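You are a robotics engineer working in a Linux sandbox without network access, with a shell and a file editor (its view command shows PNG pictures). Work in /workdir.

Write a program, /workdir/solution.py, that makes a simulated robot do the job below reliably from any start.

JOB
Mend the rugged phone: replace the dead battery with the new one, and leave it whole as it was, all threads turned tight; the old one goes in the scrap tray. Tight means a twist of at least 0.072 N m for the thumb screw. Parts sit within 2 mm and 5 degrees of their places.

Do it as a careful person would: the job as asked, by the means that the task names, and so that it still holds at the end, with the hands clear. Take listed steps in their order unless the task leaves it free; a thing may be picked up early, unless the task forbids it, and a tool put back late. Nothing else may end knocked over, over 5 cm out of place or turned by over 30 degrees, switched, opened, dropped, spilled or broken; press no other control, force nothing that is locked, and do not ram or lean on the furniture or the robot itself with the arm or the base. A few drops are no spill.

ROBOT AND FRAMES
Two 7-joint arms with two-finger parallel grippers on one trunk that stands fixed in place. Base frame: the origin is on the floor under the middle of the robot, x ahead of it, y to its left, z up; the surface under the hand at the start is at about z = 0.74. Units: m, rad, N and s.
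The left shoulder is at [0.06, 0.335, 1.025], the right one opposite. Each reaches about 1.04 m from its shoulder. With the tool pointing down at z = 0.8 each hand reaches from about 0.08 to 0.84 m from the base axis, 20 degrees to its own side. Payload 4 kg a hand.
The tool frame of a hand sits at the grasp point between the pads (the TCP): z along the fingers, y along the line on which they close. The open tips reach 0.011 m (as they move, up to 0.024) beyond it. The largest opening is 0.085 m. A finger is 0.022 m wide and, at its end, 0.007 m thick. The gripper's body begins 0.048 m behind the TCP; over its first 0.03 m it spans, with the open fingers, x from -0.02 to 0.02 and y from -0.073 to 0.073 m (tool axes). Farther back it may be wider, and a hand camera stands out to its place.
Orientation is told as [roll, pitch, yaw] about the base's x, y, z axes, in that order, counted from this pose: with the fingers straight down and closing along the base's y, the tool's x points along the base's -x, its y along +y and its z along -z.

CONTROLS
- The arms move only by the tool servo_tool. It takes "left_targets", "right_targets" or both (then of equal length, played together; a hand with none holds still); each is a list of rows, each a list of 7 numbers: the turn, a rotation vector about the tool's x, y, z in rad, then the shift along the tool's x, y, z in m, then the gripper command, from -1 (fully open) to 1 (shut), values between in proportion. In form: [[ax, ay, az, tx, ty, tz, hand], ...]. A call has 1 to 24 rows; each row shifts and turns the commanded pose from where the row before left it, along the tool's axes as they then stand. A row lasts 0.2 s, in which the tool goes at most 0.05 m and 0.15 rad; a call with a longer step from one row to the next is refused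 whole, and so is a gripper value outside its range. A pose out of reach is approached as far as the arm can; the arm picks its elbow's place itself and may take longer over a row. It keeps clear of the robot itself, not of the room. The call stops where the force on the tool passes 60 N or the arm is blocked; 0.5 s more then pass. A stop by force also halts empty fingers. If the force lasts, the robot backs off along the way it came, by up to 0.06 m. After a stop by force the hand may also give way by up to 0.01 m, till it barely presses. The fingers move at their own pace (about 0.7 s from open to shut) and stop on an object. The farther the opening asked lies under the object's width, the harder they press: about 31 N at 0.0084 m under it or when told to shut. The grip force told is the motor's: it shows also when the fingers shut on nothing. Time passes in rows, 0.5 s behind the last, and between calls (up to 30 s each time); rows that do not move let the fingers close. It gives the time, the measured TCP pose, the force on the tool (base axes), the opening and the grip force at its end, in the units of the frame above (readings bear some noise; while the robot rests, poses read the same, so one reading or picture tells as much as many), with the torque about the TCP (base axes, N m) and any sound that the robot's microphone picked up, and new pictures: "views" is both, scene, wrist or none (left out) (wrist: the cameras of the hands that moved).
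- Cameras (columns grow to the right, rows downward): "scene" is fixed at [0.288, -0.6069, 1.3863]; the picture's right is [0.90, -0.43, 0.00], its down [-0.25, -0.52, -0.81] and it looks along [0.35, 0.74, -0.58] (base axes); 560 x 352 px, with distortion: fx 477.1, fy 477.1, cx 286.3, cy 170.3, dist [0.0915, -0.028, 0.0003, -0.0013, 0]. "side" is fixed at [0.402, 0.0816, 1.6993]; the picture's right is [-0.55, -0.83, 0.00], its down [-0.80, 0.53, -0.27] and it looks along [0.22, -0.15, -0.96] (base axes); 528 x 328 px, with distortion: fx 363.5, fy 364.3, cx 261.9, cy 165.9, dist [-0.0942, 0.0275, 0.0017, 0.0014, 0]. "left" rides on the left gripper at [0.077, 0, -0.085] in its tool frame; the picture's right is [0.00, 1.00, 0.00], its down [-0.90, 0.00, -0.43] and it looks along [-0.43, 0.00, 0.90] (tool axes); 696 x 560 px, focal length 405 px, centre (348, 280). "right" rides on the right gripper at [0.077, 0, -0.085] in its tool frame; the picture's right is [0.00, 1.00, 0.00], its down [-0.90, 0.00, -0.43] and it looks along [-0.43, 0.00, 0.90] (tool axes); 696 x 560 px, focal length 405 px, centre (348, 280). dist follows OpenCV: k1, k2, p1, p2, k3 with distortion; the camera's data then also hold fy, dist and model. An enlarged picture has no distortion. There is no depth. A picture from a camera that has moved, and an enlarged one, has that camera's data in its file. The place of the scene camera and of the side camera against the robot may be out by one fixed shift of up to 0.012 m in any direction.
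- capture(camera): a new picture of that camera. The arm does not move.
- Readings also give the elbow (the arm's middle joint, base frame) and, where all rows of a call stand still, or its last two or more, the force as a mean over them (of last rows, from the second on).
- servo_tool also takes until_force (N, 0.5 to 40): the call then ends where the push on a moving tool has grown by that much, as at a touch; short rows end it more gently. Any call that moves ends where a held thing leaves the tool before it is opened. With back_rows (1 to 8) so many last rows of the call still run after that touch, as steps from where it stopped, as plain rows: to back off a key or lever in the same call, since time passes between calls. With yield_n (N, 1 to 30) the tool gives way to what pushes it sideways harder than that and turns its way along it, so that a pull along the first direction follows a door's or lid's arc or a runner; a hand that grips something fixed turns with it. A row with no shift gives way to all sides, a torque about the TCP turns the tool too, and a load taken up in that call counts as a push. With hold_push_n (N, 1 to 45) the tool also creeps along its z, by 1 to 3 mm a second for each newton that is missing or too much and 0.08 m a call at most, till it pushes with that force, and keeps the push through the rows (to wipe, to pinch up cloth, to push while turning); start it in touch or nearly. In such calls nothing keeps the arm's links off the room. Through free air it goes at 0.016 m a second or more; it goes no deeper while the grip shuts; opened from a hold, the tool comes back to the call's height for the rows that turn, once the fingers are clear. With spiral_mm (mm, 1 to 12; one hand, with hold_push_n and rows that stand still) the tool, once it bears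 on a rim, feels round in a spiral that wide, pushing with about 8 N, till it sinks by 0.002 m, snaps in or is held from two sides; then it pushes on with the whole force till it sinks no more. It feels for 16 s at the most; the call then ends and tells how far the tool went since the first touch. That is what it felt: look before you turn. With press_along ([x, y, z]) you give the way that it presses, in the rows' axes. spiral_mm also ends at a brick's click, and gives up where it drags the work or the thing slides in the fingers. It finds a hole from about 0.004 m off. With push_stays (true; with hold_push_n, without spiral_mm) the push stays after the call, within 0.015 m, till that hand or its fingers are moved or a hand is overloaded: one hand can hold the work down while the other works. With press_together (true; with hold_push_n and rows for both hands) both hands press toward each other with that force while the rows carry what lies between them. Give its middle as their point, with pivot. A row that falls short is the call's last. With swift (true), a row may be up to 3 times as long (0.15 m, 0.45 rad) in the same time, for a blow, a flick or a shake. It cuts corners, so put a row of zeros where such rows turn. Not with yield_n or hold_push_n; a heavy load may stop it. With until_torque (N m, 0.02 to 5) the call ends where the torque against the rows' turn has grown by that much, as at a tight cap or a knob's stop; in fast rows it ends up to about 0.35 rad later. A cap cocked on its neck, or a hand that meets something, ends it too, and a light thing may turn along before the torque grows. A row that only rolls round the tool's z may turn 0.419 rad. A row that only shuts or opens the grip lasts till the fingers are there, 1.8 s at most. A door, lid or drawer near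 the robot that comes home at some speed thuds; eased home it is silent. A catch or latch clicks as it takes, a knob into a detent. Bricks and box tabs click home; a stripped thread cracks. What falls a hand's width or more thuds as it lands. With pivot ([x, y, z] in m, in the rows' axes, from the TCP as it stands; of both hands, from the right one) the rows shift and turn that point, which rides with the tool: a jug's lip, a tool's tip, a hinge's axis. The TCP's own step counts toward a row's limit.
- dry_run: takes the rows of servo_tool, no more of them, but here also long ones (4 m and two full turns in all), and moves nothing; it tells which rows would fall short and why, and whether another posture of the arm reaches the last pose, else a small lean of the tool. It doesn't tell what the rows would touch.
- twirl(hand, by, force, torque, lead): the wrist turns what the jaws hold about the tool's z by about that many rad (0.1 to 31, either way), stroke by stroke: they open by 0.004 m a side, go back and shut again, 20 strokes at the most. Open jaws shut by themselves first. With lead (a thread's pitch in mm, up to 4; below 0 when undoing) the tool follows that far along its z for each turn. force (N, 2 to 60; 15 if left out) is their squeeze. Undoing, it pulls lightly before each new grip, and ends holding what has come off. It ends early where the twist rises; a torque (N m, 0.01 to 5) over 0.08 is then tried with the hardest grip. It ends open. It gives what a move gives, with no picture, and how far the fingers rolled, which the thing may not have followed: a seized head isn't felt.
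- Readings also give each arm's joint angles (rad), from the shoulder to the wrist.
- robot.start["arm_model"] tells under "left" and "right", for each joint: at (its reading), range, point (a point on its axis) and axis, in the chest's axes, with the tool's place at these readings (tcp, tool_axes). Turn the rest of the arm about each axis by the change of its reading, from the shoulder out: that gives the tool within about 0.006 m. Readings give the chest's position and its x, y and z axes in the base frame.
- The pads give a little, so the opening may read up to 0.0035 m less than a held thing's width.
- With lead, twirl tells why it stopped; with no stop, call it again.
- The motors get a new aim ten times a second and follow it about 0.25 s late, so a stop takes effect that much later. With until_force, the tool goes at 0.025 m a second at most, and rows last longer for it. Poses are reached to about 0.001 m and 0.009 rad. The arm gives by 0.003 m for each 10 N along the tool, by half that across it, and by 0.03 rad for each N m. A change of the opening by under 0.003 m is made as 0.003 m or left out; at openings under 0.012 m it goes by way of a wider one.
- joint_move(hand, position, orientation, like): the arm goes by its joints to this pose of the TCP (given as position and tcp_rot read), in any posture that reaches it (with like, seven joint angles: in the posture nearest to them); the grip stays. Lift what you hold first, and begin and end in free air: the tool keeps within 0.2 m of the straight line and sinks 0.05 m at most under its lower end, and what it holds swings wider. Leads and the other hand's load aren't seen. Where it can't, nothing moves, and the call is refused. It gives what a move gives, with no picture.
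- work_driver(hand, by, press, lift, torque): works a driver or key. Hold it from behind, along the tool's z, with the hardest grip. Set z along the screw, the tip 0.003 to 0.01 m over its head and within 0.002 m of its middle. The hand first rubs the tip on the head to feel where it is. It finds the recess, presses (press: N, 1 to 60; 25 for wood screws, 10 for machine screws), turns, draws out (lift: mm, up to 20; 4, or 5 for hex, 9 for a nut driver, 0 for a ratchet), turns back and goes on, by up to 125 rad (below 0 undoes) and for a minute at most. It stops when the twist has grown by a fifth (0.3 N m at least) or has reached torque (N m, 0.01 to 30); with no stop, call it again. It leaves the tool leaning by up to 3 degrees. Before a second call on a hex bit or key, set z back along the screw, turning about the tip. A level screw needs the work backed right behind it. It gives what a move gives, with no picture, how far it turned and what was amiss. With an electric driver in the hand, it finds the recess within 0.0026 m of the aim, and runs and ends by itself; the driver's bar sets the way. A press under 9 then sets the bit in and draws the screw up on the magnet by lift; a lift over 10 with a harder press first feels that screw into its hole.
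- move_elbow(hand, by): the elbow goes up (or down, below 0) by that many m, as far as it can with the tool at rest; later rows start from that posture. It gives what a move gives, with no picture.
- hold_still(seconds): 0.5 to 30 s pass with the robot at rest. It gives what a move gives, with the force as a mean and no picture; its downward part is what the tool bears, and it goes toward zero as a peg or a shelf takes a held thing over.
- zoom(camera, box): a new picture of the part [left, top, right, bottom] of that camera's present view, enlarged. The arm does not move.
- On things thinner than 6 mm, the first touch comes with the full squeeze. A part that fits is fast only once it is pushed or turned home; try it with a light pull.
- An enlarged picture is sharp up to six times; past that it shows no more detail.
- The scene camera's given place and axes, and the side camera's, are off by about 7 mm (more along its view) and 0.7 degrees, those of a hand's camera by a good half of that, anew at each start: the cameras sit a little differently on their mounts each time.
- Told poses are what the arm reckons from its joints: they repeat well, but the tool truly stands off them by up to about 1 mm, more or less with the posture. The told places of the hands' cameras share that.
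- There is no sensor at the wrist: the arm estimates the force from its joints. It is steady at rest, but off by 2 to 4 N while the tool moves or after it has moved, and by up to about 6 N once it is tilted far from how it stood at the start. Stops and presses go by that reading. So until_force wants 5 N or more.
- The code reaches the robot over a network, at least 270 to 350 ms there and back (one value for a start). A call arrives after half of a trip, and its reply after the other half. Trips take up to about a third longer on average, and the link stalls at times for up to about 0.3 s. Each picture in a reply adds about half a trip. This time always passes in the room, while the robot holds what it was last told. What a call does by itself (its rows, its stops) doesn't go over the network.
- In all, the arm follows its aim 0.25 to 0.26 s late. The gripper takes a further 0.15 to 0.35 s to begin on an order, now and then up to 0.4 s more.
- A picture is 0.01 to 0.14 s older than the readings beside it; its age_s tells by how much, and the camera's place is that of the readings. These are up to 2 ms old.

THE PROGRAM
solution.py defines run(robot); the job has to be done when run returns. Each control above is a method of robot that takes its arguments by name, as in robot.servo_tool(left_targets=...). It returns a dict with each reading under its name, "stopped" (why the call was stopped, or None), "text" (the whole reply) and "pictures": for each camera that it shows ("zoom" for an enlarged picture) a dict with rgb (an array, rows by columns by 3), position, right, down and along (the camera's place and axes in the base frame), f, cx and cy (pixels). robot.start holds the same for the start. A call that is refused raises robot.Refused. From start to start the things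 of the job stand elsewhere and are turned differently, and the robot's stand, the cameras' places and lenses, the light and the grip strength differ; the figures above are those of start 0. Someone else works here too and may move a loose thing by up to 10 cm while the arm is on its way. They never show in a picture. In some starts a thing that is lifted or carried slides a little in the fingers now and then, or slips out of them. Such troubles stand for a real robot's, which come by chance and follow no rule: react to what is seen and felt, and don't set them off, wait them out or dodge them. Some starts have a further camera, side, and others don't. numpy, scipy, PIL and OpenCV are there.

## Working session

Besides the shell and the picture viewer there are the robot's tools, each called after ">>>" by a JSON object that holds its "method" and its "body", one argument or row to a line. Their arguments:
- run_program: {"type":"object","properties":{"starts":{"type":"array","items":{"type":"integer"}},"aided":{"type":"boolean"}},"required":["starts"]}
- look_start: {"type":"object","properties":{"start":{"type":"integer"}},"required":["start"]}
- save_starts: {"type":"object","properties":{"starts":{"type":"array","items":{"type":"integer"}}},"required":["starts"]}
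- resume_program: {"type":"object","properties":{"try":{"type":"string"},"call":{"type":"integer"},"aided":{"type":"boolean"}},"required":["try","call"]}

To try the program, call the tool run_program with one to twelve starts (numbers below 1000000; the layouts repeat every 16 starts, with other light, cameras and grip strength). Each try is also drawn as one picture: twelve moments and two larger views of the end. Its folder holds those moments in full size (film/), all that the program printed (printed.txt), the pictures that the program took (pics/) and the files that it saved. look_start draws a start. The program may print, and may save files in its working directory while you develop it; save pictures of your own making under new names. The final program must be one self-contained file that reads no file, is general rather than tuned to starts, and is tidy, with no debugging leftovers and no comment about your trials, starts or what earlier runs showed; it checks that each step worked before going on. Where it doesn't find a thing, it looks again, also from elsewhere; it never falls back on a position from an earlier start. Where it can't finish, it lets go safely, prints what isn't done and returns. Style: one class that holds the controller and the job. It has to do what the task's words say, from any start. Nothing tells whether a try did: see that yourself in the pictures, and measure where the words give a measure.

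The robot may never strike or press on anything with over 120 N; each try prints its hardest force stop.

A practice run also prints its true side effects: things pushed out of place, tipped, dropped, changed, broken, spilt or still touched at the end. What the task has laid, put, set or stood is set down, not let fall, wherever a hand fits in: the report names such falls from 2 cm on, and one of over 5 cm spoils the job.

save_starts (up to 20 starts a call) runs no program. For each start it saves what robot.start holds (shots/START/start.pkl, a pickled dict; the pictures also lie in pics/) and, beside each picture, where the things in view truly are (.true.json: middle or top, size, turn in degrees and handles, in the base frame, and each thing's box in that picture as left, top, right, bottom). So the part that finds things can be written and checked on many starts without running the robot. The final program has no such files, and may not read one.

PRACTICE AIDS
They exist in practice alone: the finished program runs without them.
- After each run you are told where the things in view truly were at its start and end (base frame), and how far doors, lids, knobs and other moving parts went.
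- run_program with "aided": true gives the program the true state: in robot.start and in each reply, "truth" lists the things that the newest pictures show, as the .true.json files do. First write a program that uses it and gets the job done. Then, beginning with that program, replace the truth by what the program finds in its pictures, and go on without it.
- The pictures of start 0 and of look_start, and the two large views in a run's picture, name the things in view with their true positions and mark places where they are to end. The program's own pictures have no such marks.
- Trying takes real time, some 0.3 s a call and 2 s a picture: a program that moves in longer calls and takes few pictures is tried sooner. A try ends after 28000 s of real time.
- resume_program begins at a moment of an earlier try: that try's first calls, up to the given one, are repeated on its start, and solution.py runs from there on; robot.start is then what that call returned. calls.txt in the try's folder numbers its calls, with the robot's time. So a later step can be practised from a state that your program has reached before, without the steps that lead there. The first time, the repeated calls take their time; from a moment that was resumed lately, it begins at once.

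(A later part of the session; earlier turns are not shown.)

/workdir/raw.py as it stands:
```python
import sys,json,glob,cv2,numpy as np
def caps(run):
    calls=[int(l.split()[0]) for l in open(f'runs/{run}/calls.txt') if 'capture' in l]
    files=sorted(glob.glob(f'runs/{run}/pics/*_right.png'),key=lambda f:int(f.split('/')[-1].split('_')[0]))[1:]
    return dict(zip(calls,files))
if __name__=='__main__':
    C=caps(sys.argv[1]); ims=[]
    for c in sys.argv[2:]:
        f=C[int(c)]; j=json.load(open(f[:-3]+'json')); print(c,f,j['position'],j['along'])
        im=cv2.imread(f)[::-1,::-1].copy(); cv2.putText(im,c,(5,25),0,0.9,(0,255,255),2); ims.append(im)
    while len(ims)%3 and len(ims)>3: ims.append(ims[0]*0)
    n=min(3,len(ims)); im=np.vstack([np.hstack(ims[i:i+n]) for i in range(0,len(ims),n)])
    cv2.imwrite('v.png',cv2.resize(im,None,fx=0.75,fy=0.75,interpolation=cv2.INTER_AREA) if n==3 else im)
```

```bash
cd /workdir; awk '/#### STEP 11/,0' runs/080_start28/log.txt | grep -v '^      \[\|sightings\|recognise\|>screw\|touch\|>measure\|>find\|measure(\|>load_off\|>phone_sw' | cut -c1-130 | sed -n 8,110p; python3 raw.py 080_start16 313 315 317 319 >/dev/null 2>&1 || echo fail
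```

```text
    seek(cover, [ 0.3837 -0.1549  0.7511]) = (0.4449,-0.1883,0.7510)y0.1t0.0
    find(cover) = (0.4449,-0.1883,0.7510)y0.1t0.0
  >take(cover, (0.4449,-0.1883,0.7510)y0.1t0.0, -3.1416)
  >lift(cover, (0.4450,-0.1883,0.7513)y0.1t0.0, (0.0000,0.0000,0.0000)y-180.0t)
    load_offset() = 0.0005
  >pull()
    pull() = True
    take(cover, (0.4449,-0.1883,0.7510)y0.1t0.0, -3.1416) = True
  >insert(cover)
    load_offset() = -0.0000
    load_offset() = -0.0000
  >release()
  >free_phone()
    find(cover) = (0.6199,-0.0194,0.7772)y0.1t0.3
!!! Trouble: the cover does not sit in its place.
  >let_go()
  >release()
  >install(cover)
  >fetch(cover)
    find(cover) = (0.6199,-0.0196,0.7772)y0.1t0.3
  >take(cover, (0.6199,-0.0196,0.7772)y0.1t0.3, -3.1416)
  >lift(cover, (0.6199,-0.0196,0.7750)y0.1t0.0, (0.0000,0.0000,0.0000)y-180.0t)
    load_offset() = 0.0021
  >ease_off()
    phone_swell() = 0.0006
    phone_swell() = 0.0072
  >release()
  >run_screw(1, 4.7000)
  >reach_screw(1)
  >turn_screw(1, 4.7000)
    turn_screw(1, 4.7000) = True
  >run_screw(1, 5.5000)
  >reach_screw(1)
  >turn_screw(1, 5.5000)
    turn_screw(1, 5.5000) = True
  >run_screw(-1, 4.7000)
  >reach_screw(-1)
  >turn_screw(-1, 4.7000)
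    turn_screw(-1, 4.7000) = True
  >run_screw(-1, 5.5000)
  >reach_screw(-1)
  >turn_screw(-1, 5.5000)
    turn_screw(-1, 5.5000) = True
!!! Trouble: a screw still held the cover.
  >let_go()
  >release()
  >install(cover)
  >fetch(cover)
    find(cover) = (0.6195,-0.0200,0.7773)y0.3t1.7
  >take(cover, (0.6195,-0.0200,0.7773)y0.3t1.7, -3.1416)
  >lift(cover, (0.6195,-0.0200,0.7750)y0.3t0.0, (0.0000,0.0000,0.0000)y-180.0t)
    load_offset() = 0.0019
  >ease_off()
    phone_swell() = 0.0003
  >lose_load()
!!! Trouble: the cover slipped out of the fingers.
  >let_go()
  >release()
  >install(cover)
  >seek(cover, [ 0.6191 -0.02       nan])
  >free_phone()
    seek(cover, [ 0.6191 -0.02       nan]) = (0.6195,-0.0201,0.7775)y0.2t1.7
    find(cover) = (0.6195,-0.0201,0.7775)y0.2t1.7
  >fetch(cover)
    find(cover) = (0.6195,-0.0201,0.7775)y0.1t1.7
  >take(cover, (0.6195,-0.0201,0.7775)y0.1t1.7, -3.1416)
  >lift(cover, (0.6195,-0.0201,0.7750)y0.1t0.0, (0.0000,0.0000,0.0000)y-180.0t)
    load_offset() = 0.0022
  >ease_off()
    phone_swell() = 0.0004
    phone_swell() = 0.0003
    take(cover, (0.6195,-0.0201,0.7775)y0.1t1.7, -3.1416) = True
  >insert(cover)
    load_offset() = -0.0000
  >release()
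  >free_phone()
    find(cover) = (0.6203,-0.0196,0.7777)y0.0t1.6
!!! Trouble: the cover does not sit in its place.
  >let_go()
  >release()
  >install(cover)
  >fetch(cover)
    find(cover) = (0.6203,-0.0197,0.7777)y-0.0t1.6
  >take(cover, (0.6203,-0.0197,0.7777)y-0.0t1.6, -3.1416)
  >lift(cover, (0.6203,-0.0197,0.7750)y-0.0t0.0, (0.0000,0.0000,0.0000)y-180.0)
    load_offset() = 0.0021
  >ease_off()
    phone_swell() = 0.0002
    phone_swell() = 0.0087
  >release()
  >run_screw(1, 4.7000)
  >reach_screw(1)
!!! Trouble: the fingers met something beside a screw.
  >let_go()
  >release()
  >install(cover)
  >fetch(cover)
    find(cover) = (0.6200,-0.0193,0.7821)y-0.2t5.4
  >choose_spots(cover)
    free_spots(view, [ 0.4524 -0.1887  0.7402], 0.1700, 0.7402, [0.1600, 0.1100], tab) = [[ 0.4444 -0.1887  0.7402], [ 0.4404 -0.0
  >shift(cover)
    find(cover) = (0.6199,-0.0192,0.7820)y-0.1t5.3
  >take(cover, (0.6199,-0.0192,0.7820)y-0.1t5.3, -3.1416, 0)
```

```bash
cd /workdir; python3 raw.py 080_start16 317 319 | tail -1; cp v.png v1.png; python3 raw.py 080_start28 155 161 >/dev/null; python3 - <<'E'
import cv2,numpy as np
a=cv2.imread('v1.png');b=cv2.imread('v.png')
c=[im[150:410,x+218:x+478] for im in (a,b) for x in (0,696)]
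cv2.imwrite('v.png',cv2.resize(np.hstack(c),None,fx=1.5,fy=1.5,interpolation=cv2.INTER_CUBIC))
E
awk '/DROP 309/,0' runs/080_start16/log.txt | grep -v '^      \[\|^  >\|sightings\|recognise\|measure' | cut -c1-150 | head -40
```

```text
319 runs/080_start16/pics/367_right.png [0.7357, -0.1522, 0.8998] [-0.4296, -0.0087, -0.9029]
DROP 309 connector f=0.30 [([-0.005, -0.133, -0.022], 92.0, 180)]
!!! Trouble: the connector slipped out of the fingers.
    seek(connector, [ 0.6644 -0.1772     nan]) = (0.6641,-0.1529,0.7495)y1.8t0.0
    find(connector) = (0.6641,-0.1529,0.7495)y1.8t0.0
    find(connector) = (0.6643,-0.1532,0.7495)y1.8t0.0
    touch([ 0.6643 -0.1532  0.7413], [0. 0. 1.]) = 0.0029
    load_offset() = -0.0004
    pull() = True
    take(connector, (0.6643,-0.1532,0.7495)y1.8t0.0, -3.1416) = True
    load_offset() = 0.0001
    touch([ 0.6969 -0.02    0.765 ]) = 0.0030
    touch([ 0.6969 -0.0206  0.765 ]) = 0.0028
    touch([ 0.6969 -0.0193  0.765 ]) = 0.0031
    load_offset() = 0.0001
    touch([ 0.6963 -0.02    0.765 ]) = 0.0028
    touch([ 0.6976 -0.0199  0.765 ]) = 0.0029
    touch([ 0.6963 -0.0206  0.765 ]) = 0.0030
    load_offset() = 0.0001
    touch([ 0.6976 -0.0193  0.765 ]) = 0.0030
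    touch([ 0.6976 -0.0206  0.765 ]) = 0.0029
    touch([ 0.6963 -0.0193  0.765 ]) = 0.0024
    load_offset() = 0.0005
!!! Trouble: the connector has slid in the fingers.
    touch([ 0.664  -0.1532  0.7454]) = 0.0023
    find(connector) = (0.6626,-0.1532,0.7495)y0.3t0.1
    touch([ 0.6626 -0.1532  0.7413], [0. 0. 1.]) = 0.0030
    load_offset() = -0.0007
    pull() = True
    take(connector, (0.6626,-0.1532,0.7495)y0.3t0.1, -3.1416) = True
    load_offset() = -0.0000
    touch([ 0.6967 -0.0201  0.7649]) = 0.0029
    touch([ 0.6967 -0.0208  0.7649]) = 0.0028
    touch([ 0.6967 -0.0195  0.7649]) = 0.0031
    load_offset() = -0.0000
    touch([ 0.696  -0.0201  0.7649]) = 0.0030
    touch([ 0.6973 -0.0201  0.7649]) = 0.0029
    touch([ 0.696  -0.0208  0.7649]) = 0.0030
    load_offset() = -0.0000
    touch([ 0.6973 -0.0195  0.7649]) = 0.0028
    touch([ 0.6973 -0.0208  0.7649]) = 0.0026
```

View /workdir/v.png

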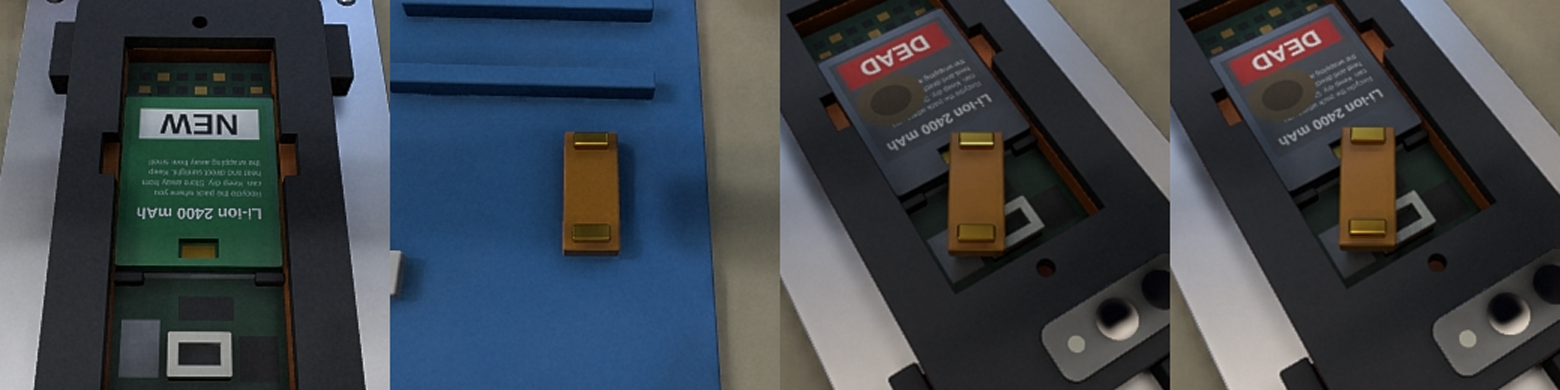

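```bash
cd /workdir; wc -l job.py; sed -n 1,420p job.py
```

```text
1161 job.py
"""Replace the battery of a rugged phone that lies in a jig.

The right hand does the work and looks with its own camera; the left hand holds the phone
down while the clips are pulled. The two thumb screws stay standing in the cover.

A hand's stance is (x, y, z, yaw, lean, roll): the point between its shut fingertips, its heading
(the way its camera looks), and how far its wrist is tipped toward that heading and sideways.
A part's frame lies in the middle of its top face. The phone's frame lies in the middle of
the bay, level with the rim, with x toward the phone's lenses.
"""
from collections import namedtuple

import cv2
import numpy as np
from scipy.optimize import least_squares
from scipy.spatial.transform import Rotation

PI = np.pi
View = namedtuple('View', 'rgb camera focal centre')
Part = namedtuple('Part', 'name size colour outline marks seat turn depth entry')


class Trouble(Exception):
    """A step has not worked."""


# ---------------------------------------------------------------------------- geometry

def frame(x=0.0, y=0.0, z=0.0, yaw=0.0, pitch=0.0, roll=0.0):
    pose = np.eye(4)
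    pose[:3, :3] = Rotation.from_euler('xyz', [roll, pitch, yaw]).as_matrix()
    pose[:3, 3] = x, y, z
    return pose


def placed(pose, points):
    return np.asarray(points, float) @ pose[:3, :3].T + pose[:3, 3]


def heading(pose):
    return np.arctan2(pose[1, 0], pose[0, 0])


def tilt(pose):
    return np.arccos(min(1.0, pose[2, 2]))


def nearest_angle(angle, near, period=2 * PI):
    return angle - period * np.round((angle - near) / period)


def stance_at(point, yaw, lean=0.0):
    return np.array([*point, yaw, lean, 0.0])


def stance_of(pose, near_yaw):
    roll, lean, yaw = Rotation.from_matrix(pose[:3, :3]).as_euler('xyz')
    return np.array([*pose[:3, 3], nearest_angle(yaw, near_yaw), lean, roll])


def up(height, normal=(0, 0, 1)):
    """The change of a stance that lifts it by a height, upright or along a normal."""
    return np.r_[height * np.array(normal), 0.0, 0.0, 0.0]


# ---------------------------------------------------------------------------- the robot

TIP = 0.024                         # from the TCP to the shut fingertips
TOOL = frame(z=TIP, pitch=PI)       # the tool's frame in the hand's frame
SHOULDER = np.array([0.06, -0.335, 1.025])
WRIST, REACH = 0.3335, 0.716        # fingertips to wrist; right shoulder to wrist at the most
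CAMERA = frame(-0.077, 0, 0.109, PI / 2, 0, PI - 0.4454)   # right, down and along, in the hand's frame
WIDE = 0.085
LEFT_REST, RIGHT_READY = stance_at((0.38, 0.28, 1.03), 2.1), stance_at((0.48, -0.22, 1.02), -0.2)
LEFT_RESTING = [0.2, 0.1, 0, 1.8, 0, 1.3, 0.8]                  # joint angles
LEFT_HOLDING = [0.35, 0.85, 0, 2.1, 0.6, -0.95, -0.1]           # elbow in, clear of the wall
RIGHT_WORKING = [-0.3, 0.5, -0.95, 1.45, 0.42, 1.42, 2.3]       # elbow out, the wrist free to roll


def tip_rise(opening, lean=0.0):
    """How far the fingers' lowest corner stands above the stance's point."""
    rise = np.interp(opening, [0.016, 0.03, 0.045, 0.055, 0.065, 0.075, 0.085],
                     [0.0, 0.0007, 0.0026, 0.0043, 0.0066, 0.0096, 0.0133])
    return rise * np.cos(lean) - 0.011 * abs(np.sin(lean))


def stretch(stance):
    return np.linalg.norm(placed(frame(*stance), [0, 0, WRIST]) - SHOULDER)


def bearing(point):
    return np.arctan2(point[1] - SHOULDER[1], point[0] - SHOULDER[0])


def within_reach(point, yaw):
    """The most upright stance at a point that the right arm reaches."""
    side = -1 if np.cos(yaw - bearing(point)) > 0 else 1
    stances = [stance_at(point, yaw, side * lean) for lean in np.arange(0, 0.7, 0.02)]
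    return next((s for s in stances if stretch(s) <= REACH), min(stances, key=stretch))


def drawn_in(stance):
    """A stance, pulled level toward the right shoulder as far as the arm's reach needs."""
    wrist = placed(frame(*stance), [0, 0, WRIST]) - SHOULDER
    excess = max(0.0, 1 - np.sqrt(REACH ** 2 - wrist[2] ** 2) / np.linalg.norm(wrist[:2]))
    return stance - np.r_[excess * wrist[:2], 0, 0, 0, 0]


def roll_range(point):
    """The headings between which the right wrist rolls freely over a point."""
    return bearing(point) - 5.75, bearing(point) - 0.15


def line(start, goal, step, turn=0.14):
    """Stances from start (left out) to goal, at most a step and a turn apart."""
    change = goal - start
    length = np.linalg.norm(change[:3]) + TIP * np.linalg.norm(change[4:])
    count = max(length / step, np.linalg.norm(change[3:]) / turn)
    return list(np.linspace(start, goal, int(count) + 2)[1:])


def stroke_on(axis):
    """The stances of one stroke round an upright screw, by rising heading; the tips end at axis."""
    strokes = []
    for lean in (0, 0.2, 0.25, 0.3, 0.35, 0.4, 0.45):
        aside = 0.005 if lean else 0.0
        stances = [stance_at(axis - [aside * np.cos(yaw), aside * np.sin(yaw), tip_rise(HEAD, lean)], yaw, lean)
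                   for yaw in np.arange(*roll_range(axis), 0.147 if lean else 0.399)]
        strokes.append([stance for stance in stances if stretch(stance + up(0.004)) <= REACH])
        if len(strokes[-1]) >= 15:
            break
    return max(strokes, key=len)


# ---------------------------------------------------------------------------- the things

def box_edge(x, z, length, width, tone):
    """Rows of point, outward normal and tone: the mix of R, G and B that falls outward."""
    rows = []
    for nx, ny, half, run in ((1, 0, length, width), (-1, 0, length, width),
                              (0, 1, width, length), (0, -1, width, length)):
        for t in np.linspace(0.0012 - run / 2, run / 2 - 0.0012, int(run / 0.002) + 1):
            rows.append([x + nx * half / 2 - ny * t, ny * half / 2 + nx * t, z, nx, ny, 0, *tone])
    return np.array(rows)


def ring_edge(x, z, radius, tone):
    return np.array([[x + radius * np.cos(a), radius * np.sin(a), z, np.cos(a), np.sin(a), 0, *tone]
                     for a in np.arange(20) * PI / 10])


SCREW_X, HEAD, HEAD_HEIGHT, PITCH = 0.0591, 0.016, 0.009, 0.0007
FREE_TURNS = 5.0                    # the turns after which a screw leaves its thread
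TIGHT = 0.1                         # the twist at which a screw is taken to be tight
CARRY = 0.008                       # of a carried part's underside over the phone's rim
MAT_Z, TABLE_Z = -0.0255, -0.0295   # below the phone's rim
NOMINAL_RIM = 0.769
TABLE_COLOUR = np.array([1.06, 1.0, 0.84])
SURE = 0.8                          # the merit from which a sighting is beyond doubt
LEVEL = 0.035                       # the tilt up to which a part counts as lying flat
STRIPES = np.vstack([box_edge(0.011 * i, 0.0008, 0.004, 0.04, (-1, 0, 0)) for i in range(-3, 4)])
OPEN_PHONE = np.vstack([ring_edge(SCREW_X, 0, 0.0025, (0, 0, -1)), ring_edge(-SCREW_X, 0, 0.0025, (0, 0, -1)),
                        box_edge(0, 0, 0.1068, 0.0468, (0, 0, -1))])
PHONE_SIDES = np.array([[x, side * 0.039, 0, 0, side, 0, -1, 0, 0]
                        for side in (1, -1) for x in np.arange(0.02, 0.055, 0.002)])
SCREW_HOLE = ring_edge(0, 0, 0.0025, (0, 0, -1))
BRACKET_EDGE = box_edge(0, 0, 0.0118, 0.0539, (0.7, 0.3, 0))
CONNECTOR_EDGE = box_edge(0, 0, 0.0359, 0.0149, (1, -0.3, -0.7))
COVER_EDGE = np.vstack([STRIPES, box_edge(0, 0, 0.134, 0.058, (1, 0, -1))])
LABEL_X, LABEL_SIZE = -0.0173, (0.0105, 0.0355)
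NEW_LABEL = box_edge(LABEL_X, 0.0002, *LABEL_SIZE, (1, 0, 0))
DEAD_LABEL = box_edge(LABEL_X, 0.0002, *LABEL_SIZE, (1, -1, 0))

# marks: the edges that show best; seat: x and z in the phone's frame; turn: the hand's heading against the
# part's; depth: of the fingertips below the top face; entry: the height over the seat where it can first catch.
COVER = Part('cover', (0.134, 0.058, 0.0109), 'orange', COVER_EDGE, COVER_EDGE, (0, 0.0053), -PI, 0.0045, 0.0063)
BRACKET = Part('bracket', (0.012, 0.054, 0.005), 'white', BRACKET_EDGE, BRACKET_EDGE,
               (-0.012, -0.0005), -1.5 * PI, 0.0042, 0.0058)
CONNECTOR = Part('connector', (0.036, 0.015, 0.008), 'warm', CONNECTOR_EDGE, CONNECTOR_EDGE,
                 (0.0281, -0.0005), -PI, 0.0043, 0.004)
NEW_BATTERY = Part('new battery', (0.054, 0.045, 0.007), 'green',
                   np.vstack([NEW_LABEL, box_edge(0, 0, 0.054, 0.045, (-0.3, 1, -0.5))]), NEW_LABEL,
                   (-0.008, -0.0056), -0.5 * PI, 0.0045, 0.013)
DEAD_BATTERY = NEW_BATTERY._replace(
    name='dead battery', colour='grey', marks=DEAD_LABEL,
    outline=np.vstack([DEAD_LABEL, DEAD_LABEL, box_edge(0, 0, 0.054, 0.045, (0, 0, 0))]))
TRAY = Part('scrap tray', (0.11, 0.13, 0.026), 'red', *[None] * 6)
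MAT = Part('mat', (0.216, 0.216, 0.004), 'blue', *[None] * 6)
CLIPS = (BRACKET.name, CONNECTOR.name)
BATTERIES = {DEAD_BATTERY.name: 'red', NEW_BATTERY.name: 'white'}   # with the colours of their labels

# The views of the cover that calibrate the hand's camera: aim (x, y), heading and height.
SURVEY = ((-0.05, -0.05, 0, 0.22), (0, -0.09, 0, 0.19), (0, 0.09, 0, 0.19), (0, 0, 0, 0.15),
          (0, 0, -0.5 * PI, 0.15), (-0.08, 0, -0.5 * PI, 0.19), (0, 0, -1.5 * PI, 0.15),
          (-0.03, -0.03, -PI, 0.19), (0, 0.08, -PI, 0.17), (0, -0.08, -PI, 0.17), (0, 0, -PI, 0.15))
# The offsets at which a part is tried in its seat.
SEARCH = 0.00065 * np.array([(0, 0), (0, -1), (0, 1), (-1, 0), (1, 0), (-1, -1), (1, 1), (1, -1), (-1, 1), (0, 0),
                             (0, -2), (0, 2), (-2, 0), (2, 0), (-1, -2), (1, 2), (1, -2), (-1, 2)])


# ---------------------------------------------------------------------------- seeing

def project(view, points):
    local = (points - view.camera[:3, 3]) @ view.camera[:3, :3]
    return view.centre + view.focal * local[..., :2] / np.maximum(local[..., 2:], 1e-3)


def sample(image, pixels, outside=0):
    pixels = np.clip(pixels, -1e4, 1e4).astype(np.float32)
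    return cv2.remap(image, pixels[..., 0], pixels[..., 1], cv2.INTER_LINEAR, borderValue=outside)


def ground_grid(centre, half, z, step=0.002):
    offsets = np.arange(-half, half + step / 2, step)
    x, y = np.meshgrid(centre[0] + offsets, centre[1] + offsets, indexing='ij')
    return np.stack([x, y, np.full_like(x, z)], -1)


def colour_map(rgb, colour):
    """1 where the picture has the colour, -1 where it has another, 0 where it is too dark to tell."""
    r, g, b = cv2.GaussianBlur(rgb, (0, 0), 1.0).transpose(2, 0, 1)
    value = np.maximum(np.maximum(r, g), b)
    light = np.percentile(value[::8, ::8], 75)
    mask = {'orange': (g < 0.82 * r) & (b < 0.62 * r) & (g - b > 0.14 * r),
            'warm': (g < 0.88 * r) & (b < 0.8 * r) & (g - b > 0.04 * r),
            'grey': (np.minimum(r, b) > 0.78 * value) & (value < 0.72 * light),
            'red': (g < 0.62 * r) & (g - b < 0.12 * r),
            'green': (g > 1.2 * r) & (g > 1.08 * b),
            'blue': (b > 1.15 * g) & (b > 1.5 * r),
            'white': (b > 0.88 * r) & (r > 0.72 * b) & (r > 0.7 * light),
            'table': (r > 0.85 * g) & (g > 0.8 * r) & (b < g) & (b > 0.6 * g) & (g > 0.45 * light)}[colour]
    return np.where(mask & (value > 0.2 * light), 1, np.where(value > 0.4 * light, -1, 0)).astype(np.float32)


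def white_balance(rgb):
    """The gains that give the table in a picture its plain colour."""
    table = rgb[colour_map(rgb, 'table') > 0]
    if len(table) < 5000:
        return np.ones(3)
    colour = np.median(table, 0)
    return np.clip(TABLE_COLOUR * colour[1] / colour, 0.88, 1.12)


def inside(points, pose, length, width):
    local = (points - pose[:3, 3]) @ pose[:3, :3]
    return (abs(local[..., 0]) <= length / 2) & (abs(local[..., 1]) <= width / 2)


def spot(view, part, centre, half, z, count=1, penalty=1):
    """The best matches of a part's coloured top at height z, as (score, pose); its colour round it counts against."""
    length, width = part.size[:2]
    grid = ground_grid(centre, half + length / 2, z)
    colours = sample(colour_map(view.rgb, part.colour), project(view, grid))
    if part.name in BATTERIES:      # fill in what is printed on it
        colours = cv2.morphologyEx(colours, cv2.MORPH_CLOSE, np.ones((2 * round(80 * min(length, width)) + 1,) * 2))
    stencil = ground_grid((0, 0), 0.002 * np.ceil(np.hypot(length, width) / 0.004 + 6), 0)
    yaws = np.arange(-15, 15) * PI / 30
    scores = []
    for yaw in yaws:
        core, longer, wider = (inside(stencil, frame(yaw=yaw), length + dx, width + dy).astype(np.float32)
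                               for dx, dy in ((0, 0), (0.02, 0), (0, 0.02)))
        band = sum((grown - core) / (grown - core).sum() for grown in (longer, wider)) * penalty / 2
        scores.append(cv2.filter2D(colours, -1, core / core.sum(), borderType=cv2.BORDER_CONSTANT)
                      - cv2.filter2D(colours.clip(0), -1, band, borderType=cv2.BORDER_CONSTANT))
    scores = np.array(scores)
    matches = []
    for _ in range(count):
        k, i, j = np.unravel_index(scores.argmax(), scores.shape)
        matches.append((scores[k, i, j], frame(*grid[i, j], yaws[k])))
        scores[:, np.linalg.norm(grid - grid[i, j], axis=-1) < max(length, width) / 2] = -1
    return matches


def image_normals(view, outline, pose):
    points, outward = placed(pose, outline[:, :3]), outline[:, 3:6] @ pose[:3, :3].T
    pixels = project(view, points)
    along = project(view, points + 1e-4 * np.cross(pose[:3, 2], outward)) - pixels
    normals = along[:, ::-1] * [1, -1] / np.linalg.norm(along, axis=1, keepdims=True)
    return pixels, normals * np.sign(((project(view, points + 1e-4 * outward) - pixels) * normals).sum(1))[:, None]


def contrast(fall, tone):
    """How much a tone falls across an edge; where none is given, how much the colour changes."""
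    return np.where(tone.any(-1), (fall * tone).sum(-1), abs(fall).mean(-1))


def snap(view, outline, pose, span, turn=0.06):
    """Shifts and turns a pose in its own plane to where the outline meets the most edges."""
    soft = cv2.GaussianBlur(view.rgb, (0, 0), 1.2)
    shifts = ground_grid((0, 0), span, 0, 0.0008).reshape(-1, 1, 3)
    best = []
    for yaw in np.linspace(-turn, turn, 2 * int(np.ceil(turn / 0.03)) + 1):
        turned = pose @ frame(yaw=yaw)
        normals = image_normals(view, outline, turned)[1]
        pixels = project(view, placed(turned, outline[:, :3] + shifts))
        fall = contrast(sample(soft, pixels - 1.5 * normals) - sample(soft, pixels + 1.5 * normals), outline[:, 6:])
        score = (fall / (abs(fall) + 20)).mean(1)
        best.append((score.max(), turned @ frame(*shifts[score.argmax(), 0])))
    return max(best, key=lambda match: match[0])[1]


def find_edges(view, outline, pose, reach):
    """For each outline point: the edge near it in the picture, its normal, and whether it is clear."""
    pixels, normals = image_normals(view, outline, pose)
    steps = np.arange(-reach - 1.5, reach + 1.6, 0.5)
    line = pixels[:, None] + steps[:, None] * normals[:, None]
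    profile = sum(sample(view.rgb, line + side * normals[:, None, ::-1] * [1, -1]) for side in (-1, 0, 1)) / 3
    fall = contrast(profile[:, :-4] - profile[:, 4:], outline[:, None, 6:])
    rows, peak = np.arange(len(fall)), fall[:, 1:-1].argmax(1) + 1
    before, top, after = fall[rows, peak - 1], fall[rows, peak], fall[rows, peak + 1]
    offset = steps[peak + 2] + 0.25 * np.clip((before - after) / np.minimum(before - 2 * top + after, -1e-6), -2, 2)
    in_view = (pixels > 8).all(1) & (pixels < np.array(view.rgb.shape[1::-1]) - 8).all(1)
    return pixels + offset[:, None] * normals, normals, in_view & (top > 7) & (top >= before) & (top >= after)


def misfit(view, outline, pose, edges):
    pixels, normals, clear = edges
    return ((project(view, placed(pose, outline[:, :3])) - pixels) * normals).sum(1)[clear]


FLAT = np.array([3e-3, 3e-3, 1e-6, 0.1, 1e-5, 1e-5])
LYING = np.array([5e-3, 5e-3, 5e-3, 0.1, 1e-5, 1e-5])
FREE = np.array([5e-3, 5e-3, 5e-3, 0.1, 0.1, 0.1])


def fit(view, outline, start, slack):
    """The pose that lays an outline on its edges, and the share of the outline that then agrees."""
    change = np.zeros(6)
    for reach in (3.5, 2.5, 2):
        edges = find_edges(view, outline, start @ frame(*change * slack), reach)
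        change = least_squares(lambda c: np.r_[misfit(view, outline, start @ frame(*c * slack), edges), 0.5 * c],
                               change, loss='cauchy', f_scale=0.5, max_nfev=25).x
    pose = start @ frame(*change * slack)
    return pose, (abs(misfit(view, outline, pose, edges)) < 1).sum() / len(outline)


def match(view, part, rough):
    """Fits a part from a rough pose: lying flat, unless a tilt explains the picture clearly better."""
    level = frame(*rough[:3, 3], heading(rough))
    flat = fit(view, part.outline, snap(view, part.outline, level, 0.005), LYING)
    starts = [flat[0], snap(view, part.outline, rough, 0.003, 0)]
    if 0.3 < flat[1] < 0.8:
        starts += [snap(view, part.outline, flat[0] @ frame(0, 0, 0, 0, *slope), 0.004, 0.03)
                   for slope in ((0.35, 0), (-0.35, 0), (0, 0.35), (0, -0.35))]
    tilted = max((fit(view, part.outline, start, FREE) for start in starts), key=lambda found: found[1])
    return tilted if tilted[1] > flat[1] + 0.1 else flat


def right_way(view, pose):
    """Tells whether a battery's body lies on that side of its label on which a pose has it."""
    def colours(offsets):
        points = [[(LABEL_X + x, y, 0) for y in np.linspace(-0.016, 0.016, 17)] for x in offsets]
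        return sample(view.rgb, project(view, placed(pose, points)))

    body = np.median(colours((-0.0075, 0.0075)), axis=(0, 1))
    here, opposite = (np.median(abs(colours(way * np.arange(0.012, 0.042, 0.002)) - body).sum(-1)) for way in (1, -1))
    return here < opposite


def merit(view, part, pose, share):
    """How well a match is borne out: a clip has an edge on every side and a plain top."""
    if part.name not in CLIPS:
        return share if part is COVER or right_way(view, pose) else 0.0
    edges = find_edges(view, part.outline, pose, 2)
    agrees = edges[2].copy()
    agrees[edges[2]] = abs(misfit(view, part.outline, pose, edges)) < 1
    weakest = min(agrees[part.outline[:, 3:5] @ side > 0].mean() for side in ((1, 0), (-1, 0), (0, 1), (0, -1)))
    top = sample(view.rgb, project(view, placed(pose, 0.4 * part.outline[None, :, :3]))).sum(-1)[0]
    roughness = np.mean(abs(np.diff(top))) / (top.mean() + 1)
    return share - 0.35 * (1 - weakest) - 3 * max(0.0, roughness - 0.05)


def rough_poses(view, part, near, half):
    """Where a part may lie: at a pose, or at its height and up to a distance from it."""
    yield near
    for score, patch in spot(view, part, near[:3, 3], half, near[2, 3], count=4):
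        yaw = nearest_angle(heading(patch), heading(near), PI)
        if score > 0.25:
            yield from (frame(*patch[:3, 3], yaw + way * PI / 2) for way in range(4 if part.name in BATTERIES else 1))
    if part.name in BATTERIES:
        label = part._replace(size=LABEL_SIZE, colour=BATTERIES[part.name])
        for score, patch in spot(view, label, near[:3, 3], half + 0.02, near[2, 3], count=3, penalty=3):
            if score > 0.1:
                yield from (patch @ frame(yaw=way) @ frame(-LABEL_X) for way in (0, PI))


def sightings(view, part, near, half):
    """Where a part is seen, at the height of a pose and up to a distance from it: (merit, pose), the best first."""
    found = []
    for rough in rough_poses(view, part, near, half):
        pose, share = match(view, part, rough)
        if share > 0.6 and abs(pose[2, 3] - near[2, 3]) < 0.025:
            found.append((merit(view, part, pose, share), pose))
            if found[-1][0] > 0.9:
                break
    return sorted((sighting for sighting in found if sighting[0] > 0.3), key=lambda sighting: -sighting[0])


def recognise(view, part, near, half):
    """The best sighting of a part; with no merit and no pose if there is none."""
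    return next(iter(sightings(view, part, near, half)), (0.0, None))


def slide_along(view, marks, pose, direction):
    """How far a part lies off a pose in one direction, by the edges that face that way; None if unseen."""
    marks = marks[marks[:, 3:6] @ pose[:3, :3].T @ direction > 0.9]
    shifts = np.arange(-0.0045, 0.0045, 0.00005)
    points = placed(pose, marks[:, :3]) + shifts[:, None, None] * direction
    soft = cv2.GaussianBlur(view.rgb, (0, 0), 1.0)
    inner, outer = (sample(soft, project(view, points + side * direction)) for side in (-0.0004, 0.0004))
    fall = ((inner - outer) * marks[:, 6:]).sum(-1).mean(1)
    return shifts[fall.argmax()] if fall.max() > 8 else None


def free_spots(view, centre, half, z, size, colour, count):
    """Separate places of a given size where nothing lies; those of the colour and near the centre first."""
    grid = ground_grid(centre, half, z)
    pixels = project(view, grid)
    soft = cv2.GaussianBlur(np.log(view.rgb + 20), (0, 0), 1.5)
    slope = np.hypot(*np.gradient(soft, axis=(0, 1))).max(-1).astype(np.float32)
```

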